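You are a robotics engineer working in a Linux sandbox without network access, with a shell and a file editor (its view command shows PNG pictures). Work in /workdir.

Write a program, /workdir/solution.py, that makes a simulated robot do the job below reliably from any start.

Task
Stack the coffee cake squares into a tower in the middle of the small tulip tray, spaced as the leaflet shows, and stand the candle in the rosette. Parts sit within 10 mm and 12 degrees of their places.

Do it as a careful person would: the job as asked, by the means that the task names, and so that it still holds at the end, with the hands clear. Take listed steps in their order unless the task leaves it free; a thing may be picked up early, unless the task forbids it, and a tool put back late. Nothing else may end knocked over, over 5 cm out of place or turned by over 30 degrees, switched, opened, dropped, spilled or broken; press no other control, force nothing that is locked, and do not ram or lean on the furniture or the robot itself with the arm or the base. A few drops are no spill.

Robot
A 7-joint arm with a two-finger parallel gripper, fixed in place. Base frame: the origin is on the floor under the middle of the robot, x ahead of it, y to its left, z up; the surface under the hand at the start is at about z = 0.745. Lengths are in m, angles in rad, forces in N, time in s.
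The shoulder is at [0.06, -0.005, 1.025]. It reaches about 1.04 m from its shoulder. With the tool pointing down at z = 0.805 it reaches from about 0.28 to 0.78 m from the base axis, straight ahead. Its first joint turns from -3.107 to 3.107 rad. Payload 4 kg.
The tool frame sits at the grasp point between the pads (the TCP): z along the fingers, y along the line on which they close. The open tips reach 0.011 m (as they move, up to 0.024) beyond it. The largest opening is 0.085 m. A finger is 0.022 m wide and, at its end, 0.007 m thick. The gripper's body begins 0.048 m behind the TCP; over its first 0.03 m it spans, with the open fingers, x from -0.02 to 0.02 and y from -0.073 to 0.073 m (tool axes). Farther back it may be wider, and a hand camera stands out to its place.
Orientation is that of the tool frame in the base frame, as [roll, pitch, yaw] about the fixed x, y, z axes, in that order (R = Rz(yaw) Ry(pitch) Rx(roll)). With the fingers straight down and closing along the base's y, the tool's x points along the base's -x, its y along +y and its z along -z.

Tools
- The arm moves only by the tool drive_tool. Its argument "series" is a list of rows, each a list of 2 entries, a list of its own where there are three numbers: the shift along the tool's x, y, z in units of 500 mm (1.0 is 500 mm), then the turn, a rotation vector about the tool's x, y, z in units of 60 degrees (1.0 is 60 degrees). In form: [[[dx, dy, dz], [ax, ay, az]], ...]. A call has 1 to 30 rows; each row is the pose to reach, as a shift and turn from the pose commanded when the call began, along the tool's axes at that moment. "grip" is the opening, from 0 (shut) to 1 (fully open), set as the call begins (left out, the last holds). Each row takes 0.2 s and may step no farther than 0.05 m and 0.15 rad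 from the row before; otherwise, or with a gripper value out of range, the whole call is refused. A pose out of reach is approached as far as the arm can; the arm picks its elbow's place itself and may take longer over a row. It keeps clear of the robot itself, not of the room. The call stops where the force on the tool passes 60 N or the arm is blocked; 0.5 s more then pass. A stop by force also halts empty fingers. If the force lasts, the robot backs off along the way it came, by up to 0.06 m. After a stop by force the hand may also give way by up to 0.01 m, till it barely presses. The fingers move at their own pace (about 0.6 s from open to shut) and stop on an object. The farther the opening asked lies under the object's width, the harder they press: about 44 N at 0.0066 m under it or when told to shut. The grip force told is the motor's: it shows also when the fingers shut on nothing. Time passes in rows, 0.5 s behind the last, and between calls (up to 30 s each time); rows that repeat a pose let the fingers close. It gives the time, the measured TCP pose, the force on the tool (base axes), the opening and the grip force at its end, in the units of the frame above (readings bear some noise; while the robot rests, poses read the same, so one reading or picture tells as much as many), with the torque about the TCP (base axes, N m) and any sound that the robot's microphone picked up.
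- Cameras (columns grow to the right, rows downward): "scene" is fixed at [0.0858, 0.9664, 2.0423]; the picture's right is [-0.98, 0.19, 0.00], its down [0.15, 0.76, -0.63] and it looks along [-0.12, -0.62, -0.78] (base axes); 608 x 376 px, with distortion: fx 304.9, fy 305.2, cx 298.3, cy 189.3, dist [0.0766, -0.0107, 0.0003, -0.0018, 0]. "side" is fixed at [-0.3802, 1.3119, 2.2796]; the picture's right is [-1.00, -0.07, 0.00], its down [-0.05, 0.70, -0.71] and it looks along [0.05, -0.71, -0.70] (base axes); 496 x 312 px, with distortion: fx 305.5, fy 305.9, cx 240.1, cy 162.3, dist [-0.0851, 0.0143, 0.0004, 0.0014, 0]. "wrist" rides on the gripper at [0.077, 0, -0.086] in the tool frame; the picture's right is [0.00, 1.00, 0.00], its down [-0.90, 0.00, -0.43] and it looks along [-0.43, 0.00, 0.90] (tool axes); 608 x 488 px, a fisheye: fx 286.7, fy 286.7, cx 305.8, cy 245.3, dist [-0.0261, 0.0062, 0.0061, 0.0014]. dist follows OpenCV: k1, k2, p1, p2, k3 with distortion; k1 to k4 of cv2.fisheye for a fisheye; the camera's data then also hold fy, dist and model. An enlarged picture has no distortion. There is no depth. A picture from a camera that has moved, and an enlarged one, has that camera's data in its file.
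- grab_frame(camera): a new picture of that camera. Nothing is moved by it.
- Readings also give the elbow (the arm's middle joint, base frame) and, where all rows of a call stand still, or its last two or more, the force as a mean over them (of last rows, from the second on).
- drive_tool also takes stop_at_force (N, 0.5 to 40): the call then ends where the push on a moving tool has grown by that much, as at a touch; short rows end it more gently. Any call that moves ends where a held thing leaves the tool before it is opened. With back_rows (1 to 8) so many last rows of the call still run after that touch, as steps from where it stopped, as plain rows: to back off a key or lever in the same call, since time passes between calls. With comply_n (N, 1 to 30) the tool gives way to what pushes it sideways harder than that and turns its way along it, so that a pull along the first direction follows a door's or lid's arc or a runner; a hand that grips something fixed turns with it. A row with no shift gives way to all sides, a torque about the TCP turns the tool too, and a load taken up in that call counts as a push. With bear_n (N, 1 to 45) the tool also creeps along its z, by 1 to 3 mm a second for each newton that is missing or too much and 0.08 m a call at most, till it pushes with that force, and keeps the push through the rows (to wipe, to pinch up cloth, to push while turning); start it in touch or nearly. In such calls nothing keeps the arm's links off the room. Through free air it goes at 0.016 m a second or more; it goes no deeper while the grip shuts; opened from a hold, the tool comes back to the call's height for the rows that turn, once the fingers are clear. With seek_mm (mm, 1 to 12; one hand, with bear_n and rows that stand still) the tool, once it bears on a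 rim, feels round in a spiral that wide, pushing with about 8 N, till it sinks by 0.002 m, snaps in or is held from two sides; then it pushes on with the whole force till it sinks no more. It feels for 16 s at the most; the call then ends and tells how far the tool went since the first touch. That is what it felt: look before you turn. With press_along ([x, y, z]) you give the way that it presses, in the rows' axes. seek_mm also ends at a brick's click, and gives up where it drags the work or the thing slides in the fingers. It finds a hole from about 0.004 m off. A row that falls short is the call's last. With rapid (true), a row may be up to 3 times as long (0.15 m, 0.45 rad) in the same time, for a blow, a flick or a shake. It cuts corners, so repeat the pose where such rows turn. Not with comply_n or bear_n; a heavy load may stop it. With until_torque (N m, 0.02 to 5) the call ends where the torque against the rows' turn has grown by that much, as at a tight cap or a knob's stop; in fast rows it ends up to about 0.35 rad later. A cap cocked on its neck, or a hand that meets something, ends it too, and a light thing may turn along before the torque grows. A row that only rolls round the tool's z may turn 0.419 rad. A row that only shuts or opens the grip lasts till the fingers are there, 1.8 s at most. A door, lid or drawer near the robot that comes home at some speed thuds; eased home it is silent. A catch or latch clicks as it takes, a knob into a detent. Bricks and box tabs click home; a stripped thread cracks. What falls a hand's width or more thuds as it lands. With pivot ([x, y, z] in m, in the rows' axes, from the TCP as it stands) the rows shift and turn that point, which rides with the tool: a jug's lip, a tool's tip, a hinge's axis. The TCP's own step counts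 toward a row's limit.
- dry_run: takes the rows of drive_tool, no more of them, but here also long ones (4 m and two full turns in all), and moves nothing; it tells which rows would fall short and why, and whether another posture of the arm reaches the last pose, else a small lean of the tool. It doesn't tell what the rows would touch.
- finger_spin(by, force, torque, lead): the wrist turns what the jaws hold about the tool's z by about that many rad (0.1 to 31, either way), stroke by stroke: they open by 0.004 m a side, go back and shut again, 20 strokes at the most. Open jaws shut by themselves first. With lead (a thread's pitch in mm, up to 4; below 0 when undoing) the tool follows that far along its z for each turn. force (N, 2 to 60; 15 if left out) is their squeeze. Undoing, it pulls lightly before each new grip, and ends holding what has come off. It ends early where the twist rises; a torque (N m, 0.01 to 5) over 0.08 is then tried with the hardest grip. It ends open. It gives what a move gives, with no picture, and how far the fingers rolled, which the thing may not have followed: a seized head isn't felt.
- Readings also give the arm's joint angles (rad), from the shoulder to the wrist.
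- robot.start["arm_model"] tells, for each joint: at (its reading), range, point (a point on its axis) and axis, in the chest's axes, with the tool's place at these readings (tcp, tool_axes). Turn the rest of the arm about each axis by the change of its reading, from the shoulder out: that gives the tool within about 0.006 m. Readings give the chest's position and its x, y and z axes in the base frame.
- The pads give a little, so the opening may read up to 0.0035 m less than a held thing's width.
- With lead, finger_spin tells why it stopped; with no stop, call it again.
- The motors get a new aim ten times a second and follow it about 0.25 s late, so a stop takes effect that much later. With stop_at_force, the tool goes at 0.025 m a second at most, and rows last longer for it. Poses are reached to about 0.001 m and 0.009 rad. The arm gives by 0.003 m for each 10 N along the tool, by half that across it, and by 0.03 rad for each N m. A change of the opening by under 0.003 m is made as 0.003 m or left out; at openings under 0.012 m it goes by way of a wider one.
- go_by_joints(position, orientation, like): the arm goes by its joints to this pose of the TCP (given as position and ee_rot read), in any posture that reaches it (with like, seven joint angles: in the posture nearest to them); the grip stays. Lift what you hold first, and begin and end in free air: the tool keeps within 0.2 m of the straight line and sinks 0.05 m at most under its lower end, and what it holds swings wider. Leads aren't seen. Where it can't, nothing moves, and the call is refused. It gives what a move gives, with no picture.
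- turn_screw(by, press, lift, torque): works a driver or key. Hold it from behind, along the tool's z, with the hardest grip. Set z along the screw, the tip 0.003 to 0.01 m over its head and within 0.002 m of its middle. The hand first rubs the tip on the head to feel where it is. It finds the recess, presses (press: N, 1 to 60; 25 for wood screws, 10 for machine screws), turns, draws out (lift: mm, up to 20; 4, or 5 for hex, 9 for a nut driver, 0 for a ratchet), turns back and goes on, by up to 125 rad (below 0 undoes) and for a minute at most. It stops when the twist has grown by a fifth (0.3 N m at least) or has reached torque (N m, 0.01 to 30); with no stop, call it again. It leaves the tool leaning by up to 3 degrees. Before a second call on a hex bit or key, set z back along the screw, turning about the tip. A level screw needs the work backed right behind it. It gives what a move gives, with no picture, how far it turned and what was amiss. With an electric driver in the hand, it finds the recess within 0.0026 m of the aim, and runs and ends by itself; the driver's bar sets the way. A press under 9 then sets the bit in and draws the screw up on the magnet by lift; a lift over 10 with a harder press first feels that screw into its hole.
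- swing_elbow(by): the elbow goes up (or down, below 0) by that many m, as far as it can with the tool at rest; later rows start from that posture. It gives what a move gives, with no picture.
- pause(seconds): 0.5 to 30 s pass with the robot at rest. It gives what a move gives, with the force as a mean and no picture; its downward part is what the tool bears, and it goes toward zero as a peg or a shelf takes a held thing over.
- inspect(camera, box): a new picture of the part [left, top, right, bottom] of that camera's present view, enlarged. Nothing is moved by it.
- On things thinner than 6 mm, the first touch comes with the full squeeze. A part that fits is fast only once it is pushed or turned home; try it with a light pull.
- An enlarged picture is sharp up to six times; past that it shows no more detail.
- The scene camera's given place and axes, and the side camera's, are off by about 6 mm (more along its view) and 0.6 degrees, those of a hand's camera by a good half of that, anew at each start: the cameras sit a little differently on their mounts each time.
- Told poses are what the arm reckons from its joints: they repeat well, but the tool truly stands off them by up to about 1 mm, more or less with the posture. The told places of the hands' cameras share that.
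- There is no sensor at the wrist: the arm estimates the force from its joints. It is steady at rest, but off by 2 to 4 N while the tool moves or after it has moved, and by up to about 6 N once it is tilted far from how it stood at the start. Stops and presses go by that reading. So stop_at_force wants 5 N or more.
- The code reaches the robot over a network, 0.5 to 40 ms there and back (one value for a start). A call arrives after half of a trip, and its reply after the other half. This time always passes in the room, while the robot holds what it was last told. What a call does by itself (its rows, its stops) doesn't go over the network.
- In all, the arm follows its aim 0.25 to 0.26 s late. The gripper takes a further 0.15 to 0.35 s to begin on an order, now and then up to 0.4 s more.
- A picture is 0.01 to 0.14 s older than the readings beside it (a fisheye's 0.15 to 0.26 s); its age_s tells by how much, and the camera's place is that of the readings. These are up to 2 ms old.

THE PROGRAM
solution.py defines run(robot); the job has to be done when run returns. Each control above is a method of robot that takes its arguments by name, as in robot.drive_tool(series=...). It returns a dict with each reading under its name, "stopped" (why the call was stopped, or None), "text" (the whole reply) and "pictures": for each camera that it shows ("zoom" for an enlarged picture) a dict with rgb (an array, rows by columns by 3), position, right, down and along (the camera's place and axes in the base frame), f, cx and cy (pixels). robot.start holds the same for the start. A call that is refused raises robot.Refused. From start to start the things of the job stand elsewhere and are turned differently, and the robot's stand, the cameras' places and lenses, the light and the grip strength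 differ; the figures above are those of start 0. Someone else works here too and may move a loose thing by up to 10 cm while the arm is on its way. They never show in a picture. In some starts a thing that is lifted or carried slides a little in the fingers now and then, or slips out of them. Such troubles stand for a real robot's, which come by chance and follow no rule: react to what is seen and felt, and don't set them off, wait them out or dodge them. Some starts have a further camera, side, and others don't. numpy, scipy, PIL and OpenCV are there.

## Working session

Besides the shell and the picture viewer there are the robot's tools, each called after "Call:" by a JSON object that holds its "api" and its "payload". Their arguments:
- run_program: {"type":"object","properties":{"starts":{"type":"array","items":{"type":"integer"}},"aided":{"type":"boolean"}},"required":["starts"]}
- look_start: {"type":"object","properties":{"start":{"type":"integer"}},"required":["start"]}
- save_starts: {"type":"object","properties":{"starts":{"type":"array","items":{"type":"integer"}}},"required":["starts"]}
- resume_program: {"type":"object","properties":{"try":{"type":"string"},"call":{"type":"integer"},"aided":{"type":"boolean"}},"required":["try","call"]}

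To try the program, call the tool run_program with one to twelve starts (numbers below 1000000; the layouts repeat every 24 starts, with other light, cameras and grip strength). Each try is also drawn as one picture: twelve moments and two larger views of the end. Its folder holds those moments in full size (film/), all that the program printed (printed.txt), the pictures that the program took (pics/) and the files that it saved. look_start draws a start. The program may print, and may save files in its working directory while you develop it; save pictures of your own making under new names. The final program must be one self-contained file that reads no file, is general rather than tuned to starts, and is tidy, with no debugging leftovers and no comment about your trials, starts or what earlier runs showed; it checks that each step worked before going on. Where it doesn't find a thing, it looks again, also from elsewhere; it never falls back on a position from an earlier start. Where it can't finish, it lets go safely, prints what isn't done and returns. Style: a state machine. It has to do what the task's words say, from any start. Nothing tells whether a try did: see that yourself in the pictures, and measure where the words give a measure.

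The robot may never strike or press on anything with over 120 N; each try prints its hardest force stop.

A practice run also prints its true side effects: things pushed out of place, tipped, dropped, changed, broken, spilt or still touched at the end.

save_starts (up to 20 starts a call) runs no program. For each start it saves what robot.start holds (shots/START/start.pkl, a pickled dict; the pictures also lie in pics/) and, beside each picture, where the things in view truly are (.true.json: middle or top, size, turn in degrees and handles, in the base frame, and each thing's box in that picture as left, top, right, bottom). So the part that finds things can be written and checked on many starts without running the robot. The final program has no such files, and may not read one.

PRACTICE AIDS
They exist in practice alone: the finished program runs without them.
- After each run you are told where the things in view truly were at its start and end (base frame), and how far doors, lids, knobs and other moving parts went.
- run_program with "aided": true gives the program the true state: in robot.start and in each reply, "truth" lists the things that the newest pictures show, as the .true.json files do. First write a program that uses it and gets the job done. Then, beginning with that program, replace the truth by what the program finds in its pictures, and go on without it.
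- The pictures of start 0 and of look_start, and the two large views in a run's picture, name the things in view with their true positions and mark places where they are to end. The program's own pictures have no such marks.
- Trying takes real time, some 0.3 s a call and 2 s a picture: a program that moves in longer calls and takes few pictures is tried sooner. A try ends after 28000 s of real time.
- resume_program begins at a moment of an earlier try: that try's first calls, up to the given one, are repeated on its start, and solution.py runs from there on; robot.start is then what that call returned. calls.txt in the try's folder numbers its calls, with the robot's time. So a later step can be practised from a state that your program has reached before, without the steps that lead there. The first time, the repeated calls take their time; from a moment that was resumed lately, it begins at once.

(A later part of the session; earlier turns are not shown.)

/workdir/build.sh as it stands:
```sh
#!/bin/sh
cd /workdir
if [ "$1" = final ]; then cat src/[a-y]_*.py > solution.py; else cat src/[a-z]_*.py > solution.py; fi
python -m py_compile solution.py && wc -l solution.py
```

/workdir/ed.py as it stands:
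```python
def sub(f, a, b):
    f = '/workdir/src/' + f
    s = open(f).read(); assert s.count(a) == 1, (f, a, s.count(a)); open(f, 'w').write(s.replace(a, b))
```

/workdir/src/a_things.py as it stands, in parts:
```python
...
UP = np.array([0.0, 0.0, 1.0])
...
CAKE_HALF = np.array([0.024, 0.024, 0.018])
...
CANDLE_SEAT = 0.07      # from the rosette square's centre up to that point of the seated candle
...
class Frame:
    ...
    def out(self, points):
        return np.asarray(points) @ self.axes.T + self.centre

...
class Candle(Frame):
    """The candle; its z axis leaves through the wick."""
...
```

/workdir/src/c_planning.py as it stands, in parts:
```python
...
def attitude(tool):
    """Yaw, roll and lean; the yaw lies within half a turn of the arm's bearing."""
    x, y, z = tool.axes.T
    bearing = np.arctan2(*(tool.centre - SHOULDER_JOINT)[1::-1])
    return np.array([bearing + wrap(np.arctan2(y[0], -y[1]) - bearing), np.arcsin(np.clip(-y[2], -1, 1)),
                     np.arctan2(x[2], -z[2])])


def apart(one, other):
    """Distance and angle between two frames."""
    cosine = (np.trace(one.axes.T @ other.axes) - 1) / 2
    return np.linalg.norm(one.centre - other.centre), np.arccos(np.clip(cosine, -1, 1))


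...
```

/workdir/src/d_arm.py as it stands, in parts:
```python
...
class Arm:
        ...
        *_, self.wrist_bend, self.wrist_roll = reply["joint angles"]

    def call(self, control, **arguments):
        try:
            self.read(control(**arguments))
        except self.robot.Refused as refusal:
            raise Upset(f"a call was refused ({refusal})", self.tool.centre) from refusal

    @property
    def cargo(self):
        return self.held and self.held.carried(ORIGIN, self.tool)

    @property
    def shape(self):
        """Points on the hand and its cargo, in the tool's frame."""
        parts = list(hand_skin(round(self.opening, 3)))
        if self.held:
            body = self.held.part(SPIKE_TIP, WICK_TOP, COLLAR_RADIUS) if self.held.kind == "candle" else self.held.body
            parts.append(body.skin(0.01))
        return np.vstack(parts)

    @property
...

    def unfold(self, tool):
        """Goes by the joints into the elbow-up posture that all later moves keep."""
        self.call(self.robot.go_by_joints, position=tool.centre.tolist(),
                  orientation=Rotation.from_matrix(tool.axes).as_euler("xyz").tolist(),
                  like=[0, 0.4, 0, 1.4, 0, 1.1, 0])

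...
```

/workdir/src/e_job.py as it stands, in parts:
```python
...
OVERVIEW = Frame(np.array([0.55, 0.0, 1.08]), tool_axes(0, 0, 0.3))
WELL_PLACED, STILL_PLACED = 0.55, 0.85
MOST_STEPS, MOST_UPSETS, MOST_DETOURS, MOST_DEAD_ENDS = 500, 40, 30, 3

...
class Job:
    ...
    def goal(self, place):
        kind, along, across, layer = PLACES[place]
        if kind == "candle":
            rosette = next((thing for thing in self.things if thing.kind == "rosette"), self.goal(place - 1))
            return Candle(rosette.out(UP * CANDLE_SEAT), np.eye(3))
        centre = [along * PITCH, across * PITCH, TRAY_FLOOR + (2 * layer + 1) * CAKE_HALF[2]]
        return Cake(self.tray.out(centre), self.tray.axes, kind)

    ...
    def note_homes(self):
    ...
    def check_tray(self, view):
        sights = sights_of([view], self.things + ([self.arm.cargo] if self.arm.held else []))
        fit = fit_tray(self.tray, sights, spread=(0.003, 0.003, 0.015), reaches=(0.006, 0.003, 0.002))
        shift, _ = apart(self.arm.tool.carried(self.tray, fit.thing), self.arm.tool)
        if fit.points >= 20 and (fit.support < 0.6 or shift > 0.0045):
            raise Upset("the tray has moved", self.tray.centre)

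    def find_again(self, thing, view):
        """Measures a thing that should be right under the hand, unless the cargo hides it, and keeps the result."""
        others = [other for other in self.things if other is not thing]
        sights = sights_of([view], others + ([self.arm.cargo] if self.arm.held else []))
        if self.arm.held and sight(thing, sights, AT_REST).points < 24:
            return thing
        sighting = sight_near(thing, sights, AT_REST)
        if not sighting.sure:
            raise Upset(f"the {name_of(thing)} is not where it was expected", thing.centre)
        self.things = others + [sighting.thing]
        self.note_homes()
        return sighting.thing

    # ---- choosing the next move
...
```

```bash
cd /workdir && cp -r src src_bak4 && python - <<'E'
from ed import sub
sub('d_arm.py', '''    def unfold(self, tool):''', '''    @property
    def slanted(self):
        """Whether the tool leans so far that one picture places things only roughly."""
        return abs(attitude(self.tool)[2]) > 0.6

    def unfold(self, tool):''')
sub('e_job.py', '''        if fit.points >= 20 and (fit.support < 0.6 or shift > 0.0045):''',
 '''        least_support, most_shift = (0.35, 2 * SAME_PLACE) if self.arm.slanted else (0.6, SAME_PLACE)
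        if fit.points >= 20 and (fit.support < least_support or shift > most_shift):''')
sub('e_job.py', '''WELL_PLACED, STILL_PLACED = 0.55, 0.85
''', '''WELL_PLACED, STILL_PLACED = 0.55, 0.85      # shares of what the task allows
SAME_PLACE = 0.0045
''')
sub('e_job.py', '''        self.things = others + [sighting.thing]
        self.note_homes()
        return sighting.thing
''', '''        if not (self.arm.held and self.arm.slanted and apart(sighting.thing, thing)[0] < SAME_PLACE):
            thing = sighting.thing
        self.things = others + [thing]
        self.note_homes()
        return thing
''')
sub('e_job.py', '''            rosette = next((thing for thing in self.things if thing.kind == "rosette"), self.goal(place - 1))
            return Candle(rosette.out(UP * CANDLE_SEAT), np.eye(3))
''', '''            seat = self.goal(place - 1).out(UP * CANDLE_SEAT)
            middle = next((thing.out(UP * CAKE_HALF[2]) for thing in self.things if thing.kind == "rosette"), seat)
            return Candle(np.r_[middle[:2], seat[2]], np.eye(3))
''')
E
grep -h "seen roset" runs/03[0-4]*/out.txt | awk '{print}' | cut -c1-100 | tail -40
```

```text
     seen roset [656 246 773] y-5 t1 err [1.3 0.3 0.2] y1 (true tilt 0) c0.89 s0.94 n56
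     seen roset [656 246 774] y-6 t1 err [ 0.7 -0.3  0.9] y0 (true tilt 0) c0.84 s0.96 n56
     seen roset [631 177 773] y-11 t0 err [ 0.9 -0.   0.1] y0 (true tilt 0) c0.93 s1.00 n56
     seen roset [631 177 774] y-10 t1 err [ 1.4 -0.   1. ] y1 (true tilt 0) c0.89 s0.98 n56
     seen roset [631 177 774] y-11 t1 err [ 1.4 -0.1  0.9] y0 (true tilt 0) c0.89 s0.98 n56
     seen roset [591 -57 840] y2 t0 err [ 1.5 -0.2  0.9] y0 (true tilt 0) c0.93 s1.00 n56 misfit 0.0
     seen roset [591 -56 839] y2 t0 err [ 0.9  0.9 -0.4] y0 (true tilt 0) c0.92 s1.00 n63
     seen roset [591 -56 839] y2 t0 err [ 1.5  1.1 -0.2] y-0 (true tilt 0) c0.93 s0.93 n64
     seen roset [656 245 772] y-6 t1 err [ 1.2 -1.2 -0.9] y0 (true tilt 0) c0.92 s0.93 n56
     seen roset [656 245 773] y-6 t1 err [ 1.4 -1.2  0. ] y-0 (true tilt 0) c0.87 s0.90 n56
     seen roset [656 245 773] y-6 t1 err [ 1.6 -1.   0.4] y-0 (true tilt 0) c0.86 s0.96 n56
     seen roset [595 -64 840] y1 t0 err [ 1.4 -0.6  0.6] y-0 (true tilt 0) c0.93 s0.96 n56 misfit 0.
     seen roset [595 -63 839] y1 t0 err [ 0.8 -0.  -0.4] y0 (true tilt 0) c0.94 s0.94 n64
     seen roset [595 -63 839] y-0 t1 err [ 0.9  0.4 -0.3] y-1 (true tilt 0) c0.91 s0.89 n64
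     seen roset [642 265 773] y12 t0 err [ 1.4  0.5 -0.4] y1 (true tilt 0) c0.94 s0.95 n56
     seen roset [642 266 773] y12 t1 err [1.3 0.6 0.2] y1 (true tilt 0) c0.83 s0.98 n56
     seen roset [643 266 774] y12 t1 err [1.7 0.8 0.6] y1 (true tilt 0) c0.74 s0.98 n56
     seen roset [581 -60 840] y-0 t0 err [ 1.9 -0.3  0.9] y-0 (true tilt 0) c0.93 s1.00 n56 misfit 0
     seen roset [580 -60 838] y0 t0 err [ 1.3  0.4 -0.7] y0 (true tilt 0) c0.93 s1.00 n60
     seen roset [581 -60 839] y0 t0 err [ 1.8  0.4 -0.5] y0 (true tilt 0) c0.92 s0.92 n62
     seen roset [642 266 772] y12 t0 err [ 0.6  0.5 -0.9] y1 (true tilt 0) c0.94 s0.95 n56
     seen roset [642 266 773] y12 t1 err [1.  0.6 0.4] y1 (true tilt 0) c0.83 s0.99 n56
     seen roset [642 266 774] y12 t1 err [0.9 0.8 0.6] y1 (true tilt 0) c0.76 s0.93 n56
     seen roset [580 -60 840] y-0 t1 err [1.4 0.1 1.1] y-0 (true tilt 0) c0.93 s1.00 n56 misfit 0.08
     seen roset [581 -61 838] y-0 t0 err [ 1.7 -1.3 -0.5] y-0 (true tilt 0) c0.92 s1.00 n64
     seen roset [581 -61 839] y-0 t1 err [ 2.  -1.4 -0.4] y-0 (true tilt 0) c0.93 s0.99 n64
     seen roset [581 -62 839] y-0 t1 err [ 1.8 -2.3 -0.3] y-0 (true tilt 0) c0.90 s0.98 n56
     seen roset [580 -62 839] y-0 t1 err [ 1.5 -2.5 -0.3] y-0 (true tilt 0) c0.90 s0.97 n63
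     seen roset [655 246 772] y-6 t0 err [ 0.4 -0.  -1.4] y-0 (true tilt 0) c0.93 s0.93 n56
     seen roset [656 246 773] y-6 t1 err [ 0.6 -0.4 -0.2] y-0 (true tilt 0) c0.83 s0.92 n56
     seen roset [656 246 773] y-6 t1 err [1.  0.1 0. ] y-0 (true tilt 0) c0.79 s0.96 n56
     seen roset [589 -59 839] y2 t0 err [1.3 0.4 0.2] y-1 (true tilt 0) c0.93 s0.98 n56 misfit 0.07
     seen roset [588 -60 838] y2 t0 err [ 0.5 -1.5 -1.3] y-1 (true tilt 0) c0.92 s0.97 n55
     seen roset [589 -60 839] y2 t1 err [ 0.6 -1.5 -0.4] y-1 (true tilt 0) c0.89 s0.95 n64
     seen roset [656 347 773] y-6 t0 err [1.2 0.6 0.2] y0 (true tilt 0) c0.90 s0.95 n56
     seen roset [656 346 774] y-6 t0 err [1.2 0.4 0.5] y0 (true tilt 0) c0.91 s0.97 n56
     seen roset [656 346 773] y-6 t0 err [1.3 0.1 0.2] y-0 (true tilt 0) c0.83 s0.93 n56
     seen roset [594  41 840] y0 t0 err [1.1 0.7 0.8] y-1 (true tilt 0) c0.88 s1.00 n56 misfit 0.08
     seen roset [594  41 838] y1 t0 err [ 1.1  0.8 -1. ] y0 (true tilt 0) c0.92 s0.99 n51
     seen roset [595  42 840] y1 t1 err [2.1 1.5 0.9] y-0 (true tilt 0) c0.91 s0.90 n56
```

```bash
cd /workdir && ./build.sh
```

```text
1727 solution.py
```

Call:
{"api": "run_program", "payload": {"starts": [2101,2103,113,114,115,116], "aided": true}}

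```text
start 2101: the program ran to its end; ended at 701 s after 519 calls; force stops 0; side effects: none; picture: runs/040_start2101/film.png
truly, at the start (base frame, m): small tulip tray middle [0.58, -0.06, 0.761], turned -90.0 degrees; chocolate-topped cake square middle [0.655, -0.284, 0.773], turned -88.0 degrees; white-iced cake square middle [0.495, -0.366, 0.773], turned -94.0 degrees; white-iced cake square middle [0.655, 0.164, 0.773], turned -91.0 degrees; white-iced cake square middle [0.495, -0.284, 0.773], turned -83.0 degrees; chocolate-topped cake square middle [0.575, -0.366, 0.773], turned -84.0 degrees; chocolate-topped cake square middle [0.735, -0.284, 0.773], turned -85.0 degrees; white-iced cake square middle [0.495, 0.164, 0.773], turned -91.0 degrees; chocolate-topped cake square middle [0.575, 0.246, 0.773], turned -90.0 degrees; chocolate-topped cake square middle [0.655, -0.366, 0.773], turned -88.0 degrees; coffee-iced cake square middle [0.575, 0.164, 0.773], turned -96.0 degrees; coffee-iced cake square middle [0.495, 0.246, 0.773], turned -89.0 degrees; coffee-iced cake square middle [0.735, 0.246, 0.773], turned -93.0 degrees; coffee-iced cake square middle [0.575, -0.284, 0.773], turned -85.0 degrees; rosette cake square middle [0.646, 0.271, 0.78], turned -136.0 degrees; birthday candle middle [0.735, -0.366, 0.798], turned -90.0 degrees
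truly, at the end (base frame, m): small tulip tray middle [0.58, -0.06, 0.761], turned -90.0 degrees; chocolate-topped cake square middle [0.644, -0.123, 0.767], turned -90.0 degrees; white-iced cake square middle [0.645, -0.058, 0.767], turned 180.0 degrees; white-iced cake square middle [0.579, -0.126, 0.767], turned -90.0 degrees; white-iced cake square middle [0.514, -0.06, 0.767], turned -90.0 degrees; chocolate-topped cake square middle [0.516, -0.125, 0.767], turned -90.0 degrees; chocolate-topped cake square middle [0.515, 0.004, 0.767], turned -180.0 degrees; white-iced cake square middle [0.579, 0.006, 0.767], turned -90.0 degrees; chocolate-topped cake square middle [0.579, -0.06, 0.767], turned -90.0 degrees; chocolate-topped cake square middle [0.642, 0.004, 0.767], turned -90.0 degrees; coffee-iced cake square middle [0.61, -0.092, 0.803], turned -90.0 degrees; coffee-iced cake square middle [0.547, -0.092, 0.803], turned -90.0 degrees; coffee-iced cake square middle [0.545, -0.027, 0.803], turned -180.0 degrees; coffee-iced cake square middle [0.611, -0.027, 0.803], turned 180.0 degrees; rosette cake square middle [0.58, -0.062, 0.846], turned 180.0 degrees; birthday candle middle [0.579, -0.059, 0.896], turned 164.0 degrees
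approach: the chocolate square is not where it was expected
carry: the candle slipped out of the fingers
Done: the tower stands and the candle is in the rosette.

start 2103: the program ran to its end; ended at 1307 s after 972 calls; force stops 0; side effects: none; picture: runs/040_start2103/film.png
truly, at the start (base frame, m): small tulip tray middle [0.541, -0.084, 0.761], turned 6.0 degrees; chocolate-topped cake square middle [0.655, -0.284, 0.773], turned -88.0 degrees; white-iced cake square middle [0.495, -0.366, 0.773], turned -94.0 degrees; white-iced cake square middle [0.648, 0.165, 0.773], turned -93.0 degrees; white-iced cake square middle [0.495, -0.284, 0.773], turned -83.0 degrees; chocolate-topped cake square middle [0.561, -0.367, 0.773], turned -178.0 degrees; chocolate-topped cake square middle [0.735, -0.284, 0.773], turned -85.0 degrees; white-iced cake square middle [0.489, 0.17, 0.773], turned -93.0 degrees; chocolate-topped cake square middle [0.571, 0.249, 0.773], turned -92.0 degrees; chocolate-topped cake square middle [0.655, -0.366, 0.773], turned -88.0 degrees; coffee-iced cake square middle [0.568, 0.167, 0.773], turned -98.0 degrees; coffee-iced cake square middle [0.491, 0.252, 0.773], turned -91.0 degrees; coffee-iced cake square middle [0.731, 0.244, 0.773], turned -95.0 degrees; coffee-iced cake square middle [0.575, -0.284, 0.773], turned -85.0 degrees; rosette cake square middle [0.651, 0.247, 0.78], turned -98.0 degrees; birthday candle middle [0.735, -0.366, 0.798], turned -90.0 degrees
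truly, at the end (base frame, m): small tulip tray middle [0.541, -0.084, 0.761], turned 6.0 degrees; chocolate-topped cake square middle [0.468, -0.027, 0.767], turned 6.0 degrees; white-iced cake square middle [0.532, -0.018, 0.767], turned -83.0 degrees; white-iced cake square middle [0.605, -0.075, 0.767], turned -174.0 degrees; white-iced cake square middle [0.546, -0.149, 0.767], turned -83.0 degrees; chocolate-topped cake square middle [0.595, -0.012, 0.767], turned -173.0 degrees; chocolate-topped cake square middle [0.611, -0.139, 0.767], turned -173.0 degrees; white-iced cake square middle [0.475, -0.091, 0.767], turned -174.0 degrees; chocolate-topped cake square middle [0.539, -0.084, 0.767], turned -84.0 degrees; chocolate-topped cake square middle [0.484, -0.155, 0.767], turned -173.0 degrees; coffee-iced cake square middle [0.567, -0.049, 0.803], turned -83.0 degrees; coffee-iced cake square middle [0.576, -0.112, 0.803], turned -174.0 degrees; coffee-iced cake square middle [0.504, -0.056, 0.803], turned -84.0 degrees; coffee-iced cake square middle [0.512, -0.122, 0.803], turned -83.0 degrees; rosette cake square middle [0.54, -0.083, 0.846], turned -84.0 degrees; birthday candle middle [0.54, -0.087, 0.896], turned 139.0 degrees
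approach: the chocolate square is not where it was expected
carry: the candle slipped out of the fingers
check: the candle is not where it was expected
approach: the arm was stopped (stopped in row 1: the force on the tool changed by as much 
Done: the tower stands and the candle is in the rosette.

start 113: the program ran to its end; ended at 640 s after 477 calls; force stops 0; side effects: none; picture: runs/040_start113/film.png
truly, at the start (base frame, m): small tulip tray middle [0.584, 0.027, 0.761], turned -88.0 degrees; chocolate-topped cake square middle [0.647, -0.195, 0.773], turned -88.0 degrees; white-iced cake square middle [0.488, -0.278, 0.773], turned -93.0 degrees; white-iced cake square middle [0.653, 0.27, 0.773], turned -88.0 degrees; white-iced cake square middle [0.487, -0.196, 0.773], turned -83.0 degrees; chocolate-topped cake square middle [0.568, -0.278, 0.773], turned -84.0 degrees; chocolate-topped cake square middle [0.727, -0.195, 0.773], turned -85.0 degrees; white-iced cake square middle [0.493, 0.262, 0.773], turned -89.0 degrees; chocolate-topped cake square middle [0.569, 0.348, 0.773], turned -87.0 degrees; chocolate-topped cake square middle [0.648, -0.277, 0.773], turned -87.0 degrees; coffee-iced cake square middle [0.573, 0.266, 0.773], turned -93.0 degrees; coffee-iced cake square middle [0.489, 0.344, 0.773], turned -86.0 degrees; coffee-iced cake square middle [0.729, 0.355, 0.773], turned -90.0 degrees; coffee-iced cake square middle [0.567, -0.196, 0.773], turned -84.0 degrees; rosette cake square middle [0.649, 0.352, 0.78], turned -93.0 degrees; birthday candle middle [0.728, -0.277, 0.798], turned -90.0 degrees
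truly, at the end (base frame, m): small tulip tray middle [0.584, 0.027, 0.761], turned -88.0 degrees; chocolate-topped cake square middle [0.582, 0.027, 0.767], turned -88.0 degrees; white-iced cake square middle [0.58, 0.094, 0.767], turned -88.0 degrees; white-iced cake square middle [0.585, -0.039, 0.767], turned -88.0 degrees; white-iced cake square middle [0.519, 0.024, 0.767], turned 2.0 degrees; chocolate-topped cake square middle [0.643, 0.094, 0.767], turned -88.0 degrees; chocolate-topped cake square middle [0.517, 0.088, 0.767], turned 2.0 degrees; white-iced cake square middle [0.649, 0.029, 0.767], turned 2.0 degrees; chocolate-topped cake square middle [0.523, -0.04, 0.767], turned -88.0 degrees; chocolate-topped cake square middle [0.65, -0.034, 0.767], turned -88.0 degrees; coffee-iced cake square middle [0.551, -0.007, 0.803], turned -87.0 degrees; coffee-iced cake square middle [0.614, 0.06, 0.803], turned 2.0 degrees; coffee-iced cake square middle [0.55, 0.059, 0.803], turned 91.0 degrees; coffee-iced cake square middle [0.616, -0.004, 0.803], turned -88.0 degrees; rosette cake square middle [0.583, 0.026, 0.846], turned -88.0 degrees; birthday candle middle [0.58, 0.027, 0.896], turned 144.0 degrees
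Done: the tower stands and the candle is in the rosette.

start 114: the program ran to its end; ended at 663 s after 485 calls; force stops 0; side effects: none; picture: runs/040_start114/film.png
truly, at the start (base frame, m): small tulip tray middle [0.58, 0.04, 0.761], turned -90.0 degrees; chocolate-topped cake square middle [0.655, -0.184, 0.773], turned -88.0 degrees; white-iced cake square middle [0.497, -0.281, 0.773], turned 156.0 degrees; white-iced cake square middle [0.654, 0.264, 0.773], turned -91.0 degrees; white-iced cake square middle [0.495, -0.184, 0.773], turned -83.0 degrees; chocolate-topped cake square middle [0.575, -0.266, 0.773], turned -84.0 degrees; chocolate-topped cake square middle [0.735, -0.184, 0.773], turned -85.0 degrees; white-iced cake square middle [0.494, 0.266, 0.773], turned -92.0 degrees; chocolate-topped cake square middle [0.574, 0.347, 0.773], turned -91.0 degrees; chocolate-topped cake square middle [0.655, -0.266, 0.773], turned -88.0 degrees; coffee-iced cake square middle [0.574, 0.265, 0.773], turned -97.0 degrees; coffee-iced cake square middle [0.494, 0.348, 0.773], turned -90.0 degrees; coffee-iced cake square middle [0.734, 0.346, 0.773], turned -94.0 degrees; coffee-iced cake square middle [0.575, -0.184, 0.773], turned -85.0 degrees; rosette cake square middle [0.654, 0.346, 0.78], turned -97.0 degrees; birthday candle middle [0.735, -0.266, 0.798], turned -90.0 degrees
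truly, at the end (base frame, m): small tulip tray middle [0.58, 0.04, 0.761], turned -90.0 degrees; chocolate-topped cake square middle [0.579, 0.04, 0.767], turned -90.0 degrees; white-iced cake square middle [0.579, -0.026, 0.767], turned 180.0 degrees; white-iced cake square middle [0.58, 0.106, 0.767], turned -90.0 degrees; white-iced cake square middle [0.646, 0.038, 0.767], turned 0.0 degrees; chocolate-topped cake square middle [0.514, -0.023, 0.767], turned -89.0 degrees; chocolate-topped cake square middle [0.516, 0.105, 0.767], turned 0.0 degrees; white-iced cake square middle [0.514, 0.039, 0.767], turned 0.0 degrees; chocolate-topped cake square middle [0.643, 0.103, 0.767], turned -90.0 degrees; chocolate-topped cake square middle [0.644, -0.024, 0.767], turned -90.0 degrees; coffee-iced cake square middle [0.547, 0.008, 0.803], turned -90.0 degrees; coffee-iced cake square middle [0.612, 0.07, 0.803], turned 0.0 degrees; coffee-iced cake square middle [0.547, 0.074, 0.803], turned 91.0 degrees; coffee-iced cake square middle [0.611, 0.008, 0.803], turned -90.0 degrees; rosette cake square middle [0.581, 0.04, 0.846], turned -89.0 degrees; birthday candle middle [0.578, 0.04, 0.896], turned 135.0 degrees
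lower: the arm was stopped (stopped in row 3: the force on the tool changed by as much as 
Done: the tower stands and the candle is in the rosette.

start 115: the program ran to its end; ended at 605 s after 463 calls; force stops 0; side effects: none; picture: runs/040_start115/film.png
truly, at the start (base frame, m): small tulip tray middle [0.59, -0.063, 0.761], turned -89.0 degrees; chocolate-topped cake square middle [0.655, -0.284, 0.773], turned -88.0 degrees; white-iced cake square middle [0.495, -0.366, 0.773], turned -94.0 degrees; white-iced cake square middle [0.655, 0.164, 0.773], turned -91.0 degrees; white-iced cake square middle [0.495, -0.284, 0.773], turned -83.0 degrees; chocolate-topped cake square middle [0.575, -0.366, 0.773], turned -84.0 degrees; chocolate-topped cake square middle [0.735, -0.284, 0.773], turned -85.0 degrees; white-iced cake square middle [0.495, 0.164, 0.773], turned -92.0 degrees; chocolate-topped cake square middle [0.575, 0.246, 0.773], turned -90.0 degrees; chocolate-topped cake square middle [0.655, -0.366, 0.773], turned -88.0 degrees; coffee-iced cake square middle [0.575, 0.164, 0.773], turned -96.0 degrees; coffee-iced cake square middle [0.495, 0.246, 0.773], turned -89.0 degrees; coffee-iced cake square middle [0.735, 0.246, 0.773], turned -93.0 degrees; coffee-iced cake square middle [0.575, -0.284, 0.773], turned -85.0 degrees; rosette cake square middle [0.655, 0.246, 0.78], turned -96.0 degrees; birthday candle middle [0.735, -0.366, 0.798], turned -90.0 degrees
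truly, at the end (base frame, m): small tulip tray middle [0.59, -0.063, 0.761], turned -89.0 degrees; chocolate-topped cake square middle [0.653, -0.127, 0.767], turned -90.0 degrees; white-iced cake square middle [0.655, -0.062, 0.767], turned -180.0 degrees; white-iced cake square middle [0.588, -0.13, 0.767], turned -89.0 degrees; white-iced cake square middle [0.524, -0.063, 0.767], turned 180.0 degrees; chocolate-topped cake square middle [0.525, -0.128, 0.767], turned -90.0 degrees; chocolate-topped cake square middle [0.524, 0.0, 0.767], turned -179.0 degrees; white-iced cake square middle [0.588, 0.002, 0.767], turned -89.0 degrees; chocolate-topped cake square middle [0.589, -0.063, 0.767], turned -90.0 degrees; chocolate-topped cake square middle [0.653, 0.001, 0.767], turned -89.0 degrees; coffee-iced cake square middle [0.621, -0.095, 0.803], turned -89.0 degrees; coffee-iced cake square middle [0.557, -0.096, 0.803], turned -90.0 degrees; coffee-iced cake square middle [0.557, -0.03, 0.803], turned -89.0 degrees; coffee-iced cake square middle [0.621, -0.031, 0.803], turned -180.0 degrees; rosette cake square middle [0.589, -0.063, 0.846], turned -90.0 degrees; birthday candle middle [0.587, -0.063, 0.897], turned 28.0 degrees
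Done: the tower stands and the candle is in the rosette.

start 116: the program ran to its end; ended at 688 s after 507 calls; force stops 0; side effects: none; picture: runs/040_start116/film.png
truly, at the start (base frame, m): small tulip tray middle [0.598, -0.065, 0.761], turned -91.0 degrees; chocolate-topped cake square middle [0.655, -0.284, 0.773], turned -88.0 degrees; white-iced cake square middle [0.495, -0.366, 0.773], turned -94.0 degrees; white-iced cake square middle [0.655, 0.164, 0.773], turned -91.0 degrees; white-iced cake square middle [0.495, -0.284, 0.773], turned -83.0 degrees; chocolate-topped cake square middle [0.575, -0.366, 0.773], turned -84.0 degrees; chocolate-topped cake square middle [0.735, -0.284, 0.773], turned -85.0 degrees; white-iced cake square middle [0.495, 0.164, 0.773], turned -91.0 degrees; chocolate-topped cake square middle [0.575, 0.246, 0.773], turned -90.0 degrees; chocolate-topped cake square middle [0.655, -0.366, 0.773], turned -88.0 degrees; coffee-iced cake square middle [0.575, 0.164, 0.773], turned -96.0 degrees; coffee-iced cake square middle [0.495, 0.246, 0.773], turned -89.0 degrees; coffee-iced cake square middle [0.735, 0.246, 0.773], turned -93.0 degrees; coffee-iced cake square middle [0.575, -0.284, 0.773], turned -85.0 degrees; rosette cake square middle [0.655, 0.246, 0.78], turned -96.0 degrees; birthday candle middle [0.735, -0.366, 0.798], turned -90.0 degrees
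truly, at the end (base frame, m): small tulip tray middle [0.598, -0.065, 0.761], turned -91.0 degrees; chocolate-topped cake square middle [0.662, -0.003, 0.767], turned -2.0 degrees; white-iced cake square middle [0.531, -0.062, 0.767], turned 179.0 degrees; white-iced cake square middle [0.598, 0.0, 0.767], turned -91.0 degrees; white-iced cake square middle [0.664, -0.065, 0.767], turned 178.0 degrees; chocolate-topped cake square middle [0.534, -0.002, 0.767], turned -92.0 degrees; chocolate-topped cake square middle [0.662, -0.131, 0.767], turned -1.0 degrees; white-iced cake square middle [0.595, -0.132, 0.767], turned -92.0 degrees; chocolate-topped cake square middle [0.597, -0.066, 0.767], turned -92.0 degrees; chocolate-topped cake square middle [0.532, -0.129, 0.767], turned -91.0 degrees; coffee-iced cake square middle [0.565, -0.095, 0.803], turned 89.0 degrees; coffee-iced cake square middle [0.565, -0.033, 0.803], turned -91.0 degrees; coffee-iced cake square middle [0.631, -0.097, 0.803], turned 179.0 degrees; coffee-iced cake square middle [0.629, -0.035, 0.803], turned -1.0 degrees; rosette cake square middle [0.597, -0.069, 0.846], turned -91.0 degrees; birthday candle middle [0.598, -0.066, 0.897], turned -5.0 degrees
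approach: the coffee square is not where it was expected
lower: the arm was stopped (stopped in row 3: the force on the tool changed by as much as 
Done: the tower stands and the candle is in the rosette.
```

```bash
cd /workdir; for r in 114 116; do echo == $r; grep -B12 -A14 '>>>> lower' runs/040_start$r/out.txt | cut -c1-200; done
```

```text
== 114
[443 584s] grip
     fingers True 0.0099 21.5
[449 591s] carry
[451 597s] lower
     held candl [580  39 977] y-30 t0 err [ 0.4 -0.3 -0.9] y-14 (true tilt 1) in hand [ 0.6  0.5 13.9] c0.74 s0.84 n32 0.0099 21.7
     tray c0.00 s1.00 n136 [ 0.5 -1.   0.6]
     seen roset [581  39 838] y1 t0 err [ 1.6 -1.2 -1.2] y0 (true tilt 0) c0.77 s0.98 n50
     held candl [581  39 930] y-30 t0 err [ 0.7 -0.4 -1.3] y-14 (true tilt 1) in hand [ 0.9  0.8 13.9] c0.65 s0.85 n33 0.0099 22.1
     tray c0.00 s1.00 n112 [ 0.6 -0.6  0.6]
     seen roset [582  39 839] y1 t0 err [ 2.7 -0.7 -0.3] y-0 (true tilt 0) c0.89 s0.89 n55
     !! call 455 drive_tool stopped in row 3: the force on the tool changed by as much a [] 0.0099 21.6 [-1.9, 0.4, -1.1]
     last evidence c0.89 s0.89 n55
>>>> lower: the arm was stopped (stopped in row 3: the force on the tool changed by as much as was asked; the commanded pose now lies on the row's line, as far along as the tool got)
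[455 602s] search [585.   40.8 745. ]
     held candl [563  62 956] y5 t19 err [-0.2 -0.1  0.9] y-10 (true tilt 20) in hand [ 0.3  0.3 11.6] c0.91 s0.88 n32 0.0099 21.0
     held candl [605  64 958] y8 t20 err [0.8 0.2 1.1] y-11 (true tilt 20) in hand [ 0.5  0.9 12.1] c0.40 s0.84 n32 0.0099 22.0
     held candl [609  21 953] y7 t20 err [ 0.7 -0.9 -0. ] y-10 (true tilt 20) in hand [ 0.3 -0.  12.6] c0.83 s0.93 n30 0.0099 22.2
     held candl [566  15 959] y11 t20 err [-0.9 -1.2  1.3] y-11 (true tilt 20) in hand [ 1.  -0.  11.8] c0.48 s0.87 n32 0.0099 21.6
   tray tray [580  39 745] y-0 t0 err [ 0.4 -0.7  0.3] y-0 (true tilt 0)
      roset [581  39 836] y0 t0 err [-0.2 -0.7 -3.3] y-1 (true tilt 0)
      coffe [613  70 802] y0 t0 err [ 0.9 -0.3 -1.4] y0 (true tilt 0)
      coffe [612   7 802] y-1 t0 err [ 0.9 -1.3 -1.2] y-1 (true tilt 0)
      coffe [547   7 802] y-0 t0 err [-0.  -0.5 -1.1] y-0 (true tilt 0)
      coffe [547  74 802] y1 t0 err [-0.2 -0.5 -1.1] y-0 (true tilt 0)
      white [579 -27 766] y1 t0 err [-0.5 -1.4 -1.2] y1 (true tilt 0)
      white [580 107 764] y-0 t0 err [ 0.2  0.5 -3. ] y-0 (true tilt 0)
      white [647  37 766] y-0 t0 err [ 1.3 -0.8 -0.7] y-0 (true tilt 0)
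== 116
[458 603s] grip
     fingers True 0.01 14.5
[464 610s] carry
[466 617s] lower
     held candl [599 -66 979] y30 t0 err [ 1.5 -1.  -0.4] y6 (true tilt 1) in hand [ 1.  -0.2 12. ] c0.69 s0.83 n33 0.01 14.9
     tray c0.00 s1.00 n104 [ 1.5 -0.5  2.5]
     seen roset [599 -67 838] y-1 t0 err [ 1.7 -1.  -1.1] y0 (true tilt 0) c0.92 s0.97 n63
     held candl [599 -67 930] y30 t0 err [ 1.5 -0.6 -0.3] y6 (true tilt 1) in hand [ 1.1 -0.4 11.8] c0.72 s0.97 n33 0.01 14.9
     tray c0.00 s1.00 n88 [ 1.2 -0.9  0.7]
     seen roset [599 -68 839] y-0 t1 err [ 1.9 -1.7 -0. ] y1 (true tilt 0) c0.93 s0.94 n64
     !! call 470 drive_tool stopped in row 3: the force on the tool changed by as much a [] 0.01 14.7 [-0.2, -0.6, -0.7]
     last evidence c0.93 s0.94 n64
>>>> lower: the arm was stopped (stopped in row 3: the force on the tool changed by as much as was asked; the commanded pose now lies on the row's line, as far along as the tool got)
[470 622s] search [600.9 -70.8 745. ]
     held candl [577 -92 960] y36 t26 err [-0.9 -1.6  2. ] y4 (true tilt 27) in hand [ 1.5 -0.7 10.7] c0.51 s0.90 n33 0.01 15.0
     held candl [620 -97 952] y32 t25 err [ 1.5 -0.7  1.9] y4 (true tilt 27) in hand [ 1.4 -0.5 10.7] c0.77 s0.97 n33 0.01 15.1
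     held candl [627 -51 961] y34 t25 err [1.6 2.3 3.2] y4 (true tilt 27) in hand [ 2.2 -0.3  9.5] c0.64 s0.82 n33 0.01 14.8
     held candl [581 -44 953] y30 t24 err [-2.3  1.5  2.7] y4 (true tilt 27) in hand [ 2.1 -0.9  9.1] c0.84 s0.89 n33 0.01 14.8
   tray tray [598 -66 745] y-1 t0 err [ 0.  -0.6  0.4] y0 (true tilt 0)
      roset [597 -67 836] y-3 t0 err [-0.7 -0.3 -2.9] y-2 (true tilt 0)
      coffe [564 -33 802] y-0 t0 err [-0.8 -0.1 -0.9] y1 (true tilt 0)
      coffe [629 -34 801] y-1 t0 err [ 0.   0.8 -1.6] y0 (true tilt 0)
      coffe [631 -97 802] y-1 t0 err [ 0.4 -0.  -1.3] y0 (true tilt 0)
      coffe [565 -96 802] y-0 t0 err [-0.2 -1.3 -1.2] y1 (true tilt 0)
      white [530 -63 767] y-0 t0 err [-0.6 -1.4 -0.4] y1 (true tilt 0)
      white [665 -65 766] y-2 t0 err [ 0.6  0.4 -1.3] y0 (true tilt 0)
      white [597   0 765] y0 t0 err [-1.2  0.  -2.2] y1 (true tilt 0)
```

```bash
cd /workdir && awk '/FAULT/{f=1} f' runs/040_start2103/out.txt | cut -c1-200 | grep -v '^     \(fingers\|tray\|held [cw][hof]\|seen [cw][hof]\)' | grep -v '^      \(choc\|whit\)' | head -150
```

```text
FAULT drop at [0.5461, -0.0857, 0.9918]
     !! call 474 drive_tool the held thing left the tool [] 0.0076 0.1 [2.1, 0.2, 0.2]
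     last evidence c0.91 s0.65 n54
>>>> carry: the candle slipped out of the fingers
[478 635s] search [546.1 -85.7 745. ]
   tray tray [541 -85 745] y6 t0 err [-0.1 -0.8  0.4] y0 (true tilt 0)
      roset [541 -85 837] y5 t0 err [-0.1 -0.4 -1.6] y-1 (true tilt 0)
      coffe [ 510 -121  803] y7 t0 err [-0.6 -0.8 -0.1] y0 (true tilt 0)
      coffe [ 577 -112  802] y7 t0 err [ 0.9 -1.2 -0.5] y1 (true tilt 0)
      coffe [504 -56 803] y7 t0 err [-0.3  0.6 -0.2] y0 (true tilt 0)
      coffe [568 -49 802] y6 t0 err [ 0.1  0.1 -0.6] y-1 (true tilt 0)
      candl [538 -85 891] y6 t6 err [  2.6  -0.  -17. ] y13 (true tilt 6)
   missing {}
MOVE 14 14 ('candl [538 -85 891] y6 t6 err [  2.6  -0.  -17. ] y13 (true tilt 6)', 'grasp', [-0.0, -0.0, -0.3], 0.034, 'drop', [-0.11, -0.01, -0.4], np.float64(0.13))
[489 656s] approach
     seen candl [530 -85 892] y5 t6 err [ -5.4   0.3 -16.4] y12 (true tilt 6) c0.89 s0.88 n27 misfit 1.24
MOVE 14 14 ('candl [530 -85 892] y5 t6 err [ -5.4   0.3 -16.4] y12 (true tilt 6)', 'grasp', [-0.0, -0.0, -0.3], 0.034, 'drop', [-0.09, -0.01, -0.41], np.float64(0.13))
[493 666s] approach
     seen candl [528 -85 892] y5 t6 err [ -7.6   0.2 -15.6] y12 (true tilt 6) c0.89 s0.96 n27 misfit 1.34
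     seen candl [528 -85 893] y5 t6 err [ -8.    0.3 -14.9] y12 (true tilt 6) c0.90 s0.85 n27 misfit 1.33
     seen candl [530 -85 894] y5 t6 err [ -6.   -0.  -13.6] y12 (true tilt 6) c0.90 s0.90 n29 misfit 1.14
[502 674s] grip
[508 681s] carry
[509 683s] lower
     held candl [540 -84 977] y-0 t6 err [-10.2   0.8 -14.9] y12 (true tilt 0) in hand [ 0.2  0.2 11.9] c0.88 s0.64 n33 0.0096 17.9
     seen roset [543 -85 838] y6 t0 err [ 2.   0.1 -0.8] y0 (true tilt 0) c0.93 s1.00 n52
     held candl [544 -85 931] y0 t2 err [ -7.4   0.2 -14.6] y11 (true tilt 5) in hand [ 0.8  0.3 10.6] c0.81 s0.75 n33 0.0096 18.4
     seen roset [543 -85 839] y6 t1 err [2.4 0.1 0.2] y0 (true tilt 0) c0.89 s0.93 n56
[514 688s] release
[519 694s] check
     last evidence c0.06 s0.50 n47
>>>> check: the candle is not where it was expected
[520 694s] search [543.5 -84.9 745. ]
   tray tray [541 -85 745] y6 t0 err [ 0.  -0.8  0.4] y0 (true tilt 0)
      roset [541 -85 838] y6 t0 err [ 0.5 -0.1 -1. ] y-0 (true tilt 0)
      coffe [ 511 -121  803] y7 t0 err [-0.3 -1.  -0.2] y0 (true tilt 0)
      coffe [504 -57 802] y8 t0 err [-0.2  0.5 -0.6] y1 (true tilt 0)
      coffe [ 577 -112  803] y7 t0 err [ 1.  -1.2 -0.4] y1 (true tilt 0)
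      coffe [568 -49 802] y7 t0 err [ 0.3  0.2 -0.6] y-0 (true tilt 0)
      candl [ 428 -112  754] y6 t95 err [-0.1 -0.3  0.3] y3 (true tilt 92)
   missing {}
MOVE 14 None ('roset [541 -85 838] y6 t0 err [ 0.5 -0.1 -1. ] y-0 (true tilt 0)', 'grasp', [0.1, 0.0, -0.0], 0.062, 'drop', [-0.79, 0.0, -0.0], np.float64(0.01))
[529 713s] approach
     seen roset [543 -85 839] y6 t0 err [1.6 0.1 0.2] y0 (true tilt 0) c0.93 s0.98 n56
     seen roset [543 -85 840] y6 t1 err [1.8 0.1 1.1] y0 (true tilt 0) c0.86 s0.93 n56
     seen roset [542 -85 840] y7 t1 err [ 1.3 -0.1  1.4] y1 (true tilt 0) c0.85 s0.88 n56
[536 728s] grip
[543 735s] carry
[544 738s] lower
     held roset [ 495 -366  831] y45 t0 err [ 1.4 -1.3  0.3] y-0 (true tilt 1) in hand [ 0.5 -0.2 21.5] c0.75 s0.98 n46 0.0432 2.9
     held roset [ 496 -367  782] y-45 t0 err [ 0.6 -0.9  0.6] y0 (true tilt 2) in hand [ 0.4 -0.2 21.3] c0.77 s0.99 n45 0.0432 3.0
[549 743s] release
[554 749s] check
     seen roset [ 495 -367  774] y44 t1 err [ 1.3 -1.7  1.2] y-1 (true tilt 0) c0.93 s0.96 n56
MOVE 13 None ('coffe [ 511 -121  803] y7 t0 err [-0.3 -1.  -0.2] y0 (true tilt 0)', 'grasp', [-1.45, 0.0, 0.0], 0.062, 'drop', [0.79, -0.0, 0.0], np.float64(0.51))
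[555 749s] approach
[563 760s] grip
     !! call 569 drive_tool stopped in row 1: the held thing left the tool; the commande [] 0.0452 1.2 [-1.5, 1.2, 0.3]
[573 770s] carry
[574 776s] lower
[579 781s] release
[584 786s] check
MOVE 12 None ('coffe [504 -57 802] y8 t0 err [-0.2  0.5 -0.6] y1 (true tilt 0)', 'grasp', [0.13, -0.0, 0.0], 0.062, 'drop', [-0.0, -0.0, -0.0], np.float64(0.02))
[585 786s] approach
[593 796s] grip
     !! call 599 drive_tool stopped in row 1: the held thing left the tool; the commande [] 0.0452 0.8 [1.9, 2.0, 1.2]
[603 807s] carry
[605 810s] lower
[611 817s] release
[616 822s] check
MOVE 11 None ('white [473 -90 765] y6 t0 err [ 0.3 -0.9 -1.5] y0 (true tilt 0)', 'grasp', [-1.46, 0.0, 0.0], 0.062, 'drop', [-0.79, -0.0, -0.0], np.float64(0.5))
[617 822s] approach
[625 833s] grip
[631 840s] carry
[633 844s] lower
     !! call 638 drive_tool stopped in row 3: the held thing left the tool; the commande [] 0.0444 1.8 [0.6, -0.1, 2.5]
[642 853s] release
[648 859s] check
MOVE 6 None ('candl [ 428 -112  754] y6 t95 err [-0.1 -0.3  0.3] y3 (true tilt 92)', 'grasp', [-1.44, -0.0, 0.0], 0.034, 'drop', [0.0, -0.0, -0.0], np.float64(1.65))
[649 859s] approach
     seen candl [ 429 -112  755] y5 t94 err [0.3 0.3 0.8] y2 (true tilt 92) c0.81 s0.95 n51
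     seen candl [ 429 -112  755] y5 t94 err [0.4 0.3 1.3] y2 (true tilt 92) c0.81 s0.95 n51
     !! call 655 drive_tool stopped in row 1: the force on the tool changed by as much a [] 0.0344 0.1 [-0.2, 1.8, 2.2]
     last evidence c0.81 s0.95 n51
>>>> approach: the arm was stopped (stopped in row 1: the force on the tool changed by as much as was asked; the commanded pose now lies on the row's line, as far along as the tool got)
[655 866s] search [ 438.6 -126.5  745. ]
   tray tray [541 -84 745] y6 t0 err [-0.  -0.4  0.4] y0 (true tilt 0)
      coffe [ 577 -112  803] y6 t0 err [ 1.1 -0.6  0.4] y0 (true tilt 0)
      coffe [568 -50 804] y6 t0 err [1.1 0.4 0.7] y-1 (true tilt 0)
      candl [ 429 -112  754] y5 t93 err [0.4 0.3 0. ] y2 (true tilt 92)
   missing {}
MOVE 6 None ('choco [ 483 -154  766] y7 t0 err [ 0.6 -0.3 -0.6] y-0 (true tilt 0)', 'grasp', [0.12, 0.0, -0.0], 0.062, 'drop', [0.79, 0.0, 0.0], np.float64(0.03))
[665 884s] approach
[672 895s] grip
[678 902s] carry
     !! call 679 drive_tool stopped in row 18: the held thing left the tool; the command [] 0.0448 1.1 [0.8, 0.1, 2.4]
[683 910s] lower
[688 915s] release
[693 920s] check
MOVE 4 None ('candl [ 429 -112  754] y5 t93', 'grasp', [-1.45, -0.0, -0.3], 0.034, 'drop', [0.0, -0.0, -0.3], np.float64(1.97))
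[694 920s] approach
     seen candl [ 429 -112  754] y6 t93 err [0.5 0.1 0. ] y3 (true tilt 92) c0.81 s0.89 n51
     seen candl [ 429 -112  754] y6 t93 err [0.4 0.6 0.1] y3 (true tilt 92) c0.81 s0.90 n51
     seen candl [ 429 -110  755] y6 t93 err [-0.   2.1  0.1] y3 (true tilt 92) c0.80 s0.92 n51
[702 932s] grip
[708 940s] carry
[710 944s] lower
     held candl [489 169 833] y-1 t93 err [-0.4 -0.4  0.7] y-4 (true tilt 93) in hand [-12.4   0.1  25.8] c0.70 s0.77 n26 0.01 18.2
     held candl [487 169 783] y-1 t94 err [ 0.7 -0.3  0.7] y-4 (true tilt 93) in hand [-11.9   0.4  25.6] c0.70 s0.75 n27 0.01 18.6
[714 949s] release
[720 955s] check
[720 955s] search [487.  168.6 745. ]
      coffe [648 164 772] y-0 t0 err [ 0.8 -0.3 -0.5] y-0 (true tilt 0)
      coffe [489 251 772] y45 t0 err [ 0.6  0.2 -1.3] y-0 (true tilt 0)
      candl [487 169 760] y42 t93 err [-0.  -0.1 -0. ] y40 (true tilt 92)
   missing {}
MOVE 4 4 ('choco [651 247 772] y-45 t0 err [ 0.7  0.2 -1. ] y0 (true tilt 0)', 'grasp', [0.79, 0.0, 0.0], 0.062, 'drop', [0.11, 0.0, -0.0], np.float64(0.03))
[729 974s] approach
[737 986s] grip
[743 992s] carry
[745 997s] lower
     !! call 747 drive_tool stopped in row 2: the held thing left the tool; the commande [] 0.0448 1.1 [1.1, 0.2, -1.2]
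[753 1005s] release
[758 1011s] check
MOVE 6 6 ('white [ 576 -284  772] y-45 t0 err [ 1.5 -1.4 -1. ] y0 (true tilt 0)', 'grasp', [-0.78, -0.0, -0.0], 0.062, 'drop', [-1.46, -0.0, 0.0], np.float64(0.47))
[759 1011s] approach
[767 1020s] grip
     !! call 773 drive_tool stopped in row 1: the held thing left the tool; the commande [] 0.0448 0.7 [-0.6, 0.0, 1.1]
[777 1030s] carry
[778 1032s] lower
[783 1038s] release
[788 1043s] check
[789 1043s] search [541.  -84.4 745. ]
   tray tray [541 -85 745] y6 t0 err [-0.  -0.7  0.4] y0 (true tilt 0)
      coffe [568 -49 802] y7 t0 err [ 1.   0.6 -0.9] y-0 (true tilt 0)
      coffe [ 577 -112  803] y7 t0 err [ 0.6 -1.1 -0.3] y1 (true tilt 0)
   missing {}
MOVE 11 11 ('coffe [489 251 772] y45 t0 err [ 0.6  0.2 -1.3] y-0 (true tilt 0)', 'grasp', [0.78, 0.0, 0.0], 0.062, 'drop', [0.11, -0.0, -0.0], np.float64(0.02))
[798 1060s] approach
[806 1070s] grip
[814 1079s] carry
[816 1083s] lower
[820 1087s] release
[825 1093s] check
MOVE 12 12 ('coffe [648 164 772] y-0 t0 err [ 0.8 -0.3 -0.5] y-0 (true tilt 0)', 'grasp', [-0.0, 0.0, 0.0], 0.062, 'drop', [0.11, 0.0, 0.0], np.float64(0.4))
[826 1093s] approach
[834 1102s] grip
     !! call 836 drive_tool stopped in row 1: the held thing left the tool; the commande [] 0.046 0.8 [-0.9, 0.0, 1.2]
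[841 1110s] carry
[842 1113s] lower
```

```bash
cd /workdir && for d in runs/0[23]*; do [ -f $d/out.txt ] && n=$(awk '/^MOVE 14 14/{f=1} f&&/>>>> lower: the arm was stopped/{c++} END{print c+0}' $d/out.txt) && m=$(grep -c '^MOVE 14 14' $d/out.txt) && echo -n "$(basename $d):$m/$n  "; done; echo; cat ls_.py st.py rep.py | head -120
```

```text
023_start1:2/18  023_start12:1/0  023_start2:1/0  023_start3:1/0  023_start5:1/0  023_start6:1/0  026_start11:1/0  026_start14:1/0  026_start7:1/0  026_start8:1/0  026_start9:1/0  027_start13:1/0  027_start16:1/0  027_start17:1/1  027_start18:1/0  027_start19:1/0  032_start1011:1/0  032_start1026:1/0  032_start1041:3/0  032_start20:1/0  033_start2000:1/1  033_start2003:1/0  033_start2100:2/0  033_start2200:1/0  034_start112:1/0  034_start22:1/0  034_start23:1/0  035_start21:1/0  035_start3000:1/0  035_start3002:1/0  036_start3100:1/0  036_start3101:1/0  037_start3100:2/0  037_start3101:9/1  038_start3003:1/0  038_start3100:1/7  038_start3101:1/0  039_start2101:2/2  039_start2102:3/0  039_start2103:2/2  039_start2104:2/0  039_start3001:1/0  039_start3101:2/0  
from simplan import *
import pickle
def job(run,k):
    s=pickle.load(open(f'v/{run}.state','rb'))[k]; j=m.Job(R)
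    mk=lambda d:d and (m.Tray(d[1],d[2]) if d[0]=='tray' else m.Candle(d[1],d[2]) if d[0]=='candle' else m.Cake(d[1],d[2],d[0]))
    j.things=[mk(d) for d in s['things']]; j.tray=mk(s['tray']); j.home_spots=s['homes']; j.candle_home=mk(s['ch']); j.stuck=mk(s['stuck']); j.planner.failures=[m.Frame(*f) for f in s['fail']]
    return j
def show(j):
    op,sp=j.progress(); j.choose_move(op[0],sp); mv=j.move
    print('  ',op[0],j.place,*(mv and (mv.thing.kind,mv.thing.centre*1e3,'t%.0f'%np.degrees(mv.thing.tilt),'->',mv.goal.centre*1e3,'t%.0f'%np.degrees(mv.goal.tilt),np.round(m.attitude(mv.grasp),2).tolist(),np.round(m.attitude(mv.drop),2).tolist(),'%.2f'%mv.cost) or ['none']))
"""st.py RUN: replay own program, pickle the job's belief at each choose_move."""
import sys,pickle,numpy as np
from replay import *
run=sys.argv[1]; m=load(run); S=[]
g=m.Job.choose_move
def f(s,p,sp):
    d=lambda t:t and (getattr(t,'kind','tray'),t.centre,t.axes)
    S.append(dict(n=m._R.n,things=[d(t) for t in s.things],tray=d(s.tray),homes=list(s.home_spots),ch=d(s.candle_home),stuck=d(s.stuck),fail=[(t.centre,t.axes) for t in s.planner.failures]))
    pickle.dump(S,open(f'v/{run}.state','wb')); return g(s,p,sp)
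m.Job.choose_move=f
play(m,run); print(len(S))
import pickle,sys,numpy as np
def replies(run):
    f=open(f'/workdir/runs/{run}/replies.pkl','rb'); R=[]
    while True:
        try: R.append(pickle.load(f))
        except EOFError: return R
if __name__=='__main__':
    R=replies(sys.argv[1])
    for n in range(int(sys.argv[2]),int(sys.argv[3])+1):
        name,kw,r=R[n]
        print(n,name,{k:(len(v) if k=='series' else v) for k,v in kw.items()},r.get('time'),r.get('position'),r.get('ee_rot'),r.get('width'),r.get('finger_force'),r.get('wrist_force'),(r['stopped'] or '')[:50])
        if len(sys.argv)>4 and name=='drive_tool':
            for row in kw['series']: print('      ',np.round(np.array(row[0])*500,1),np.round(np.array(row[1])*1.047,2))
        if name=='grab_frame' and len(sys.argv)>4: print([(t['name'][:4],t['centre'],t['yaw'],t['tilt']) for t in r.get('truth',[]) if np.linalg.norm(np.array(t['centre'][:2])-R[n-1][2].get('position',[0,0])[:2])<0.1])
```

```bash
cd /workdir && ls runs/040_start114/pics | tail -22; cat runs/040_start114/calls.txt | sed -n 449,470p | cut -c1-220
```

```text
504_wrist.json
504_wrist.png
506_wrist.json
506_wrist.png
508_wrist.json
508_wrist.png
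510_wrist.json
510_wrist.png
512_wrist.json
512_wrist.png
514_wrist.json
514_wrist.png
521_wrist.json
521_wrist.png
524_wrist.json
524_wrist.png
526_wrist.json
526_wrist.png
529_wrist.json
529_wrist.png
531_wrist.json
531_wrist.png
449 591.4 s drive_tool
450 596.4 s drive_tool
451 597.3 s drive_tool
452 597.3 s grab_frame
453 600.3 s drive_tool
454 600.4 s grab_frame
455 602.1 s drive_tool
456 608.1 s drive_tool
457 608.1 s grab_frame
458 612.1 s drive_tool
459 612.1 s grab_frame
460 616.1 s drive_tool
461 616.2 s grab_frame
462 620.2 s drive_tool
463 620.2 s grab_frame
464 626.2 s drive_tool
465 626.2 s grab_frame
466 629.2 s drive_tool
467 629.2 s grab_frame
468 631.0 s drive_tool
469 632.1 s drive_tool
470 633.1 s pause
```

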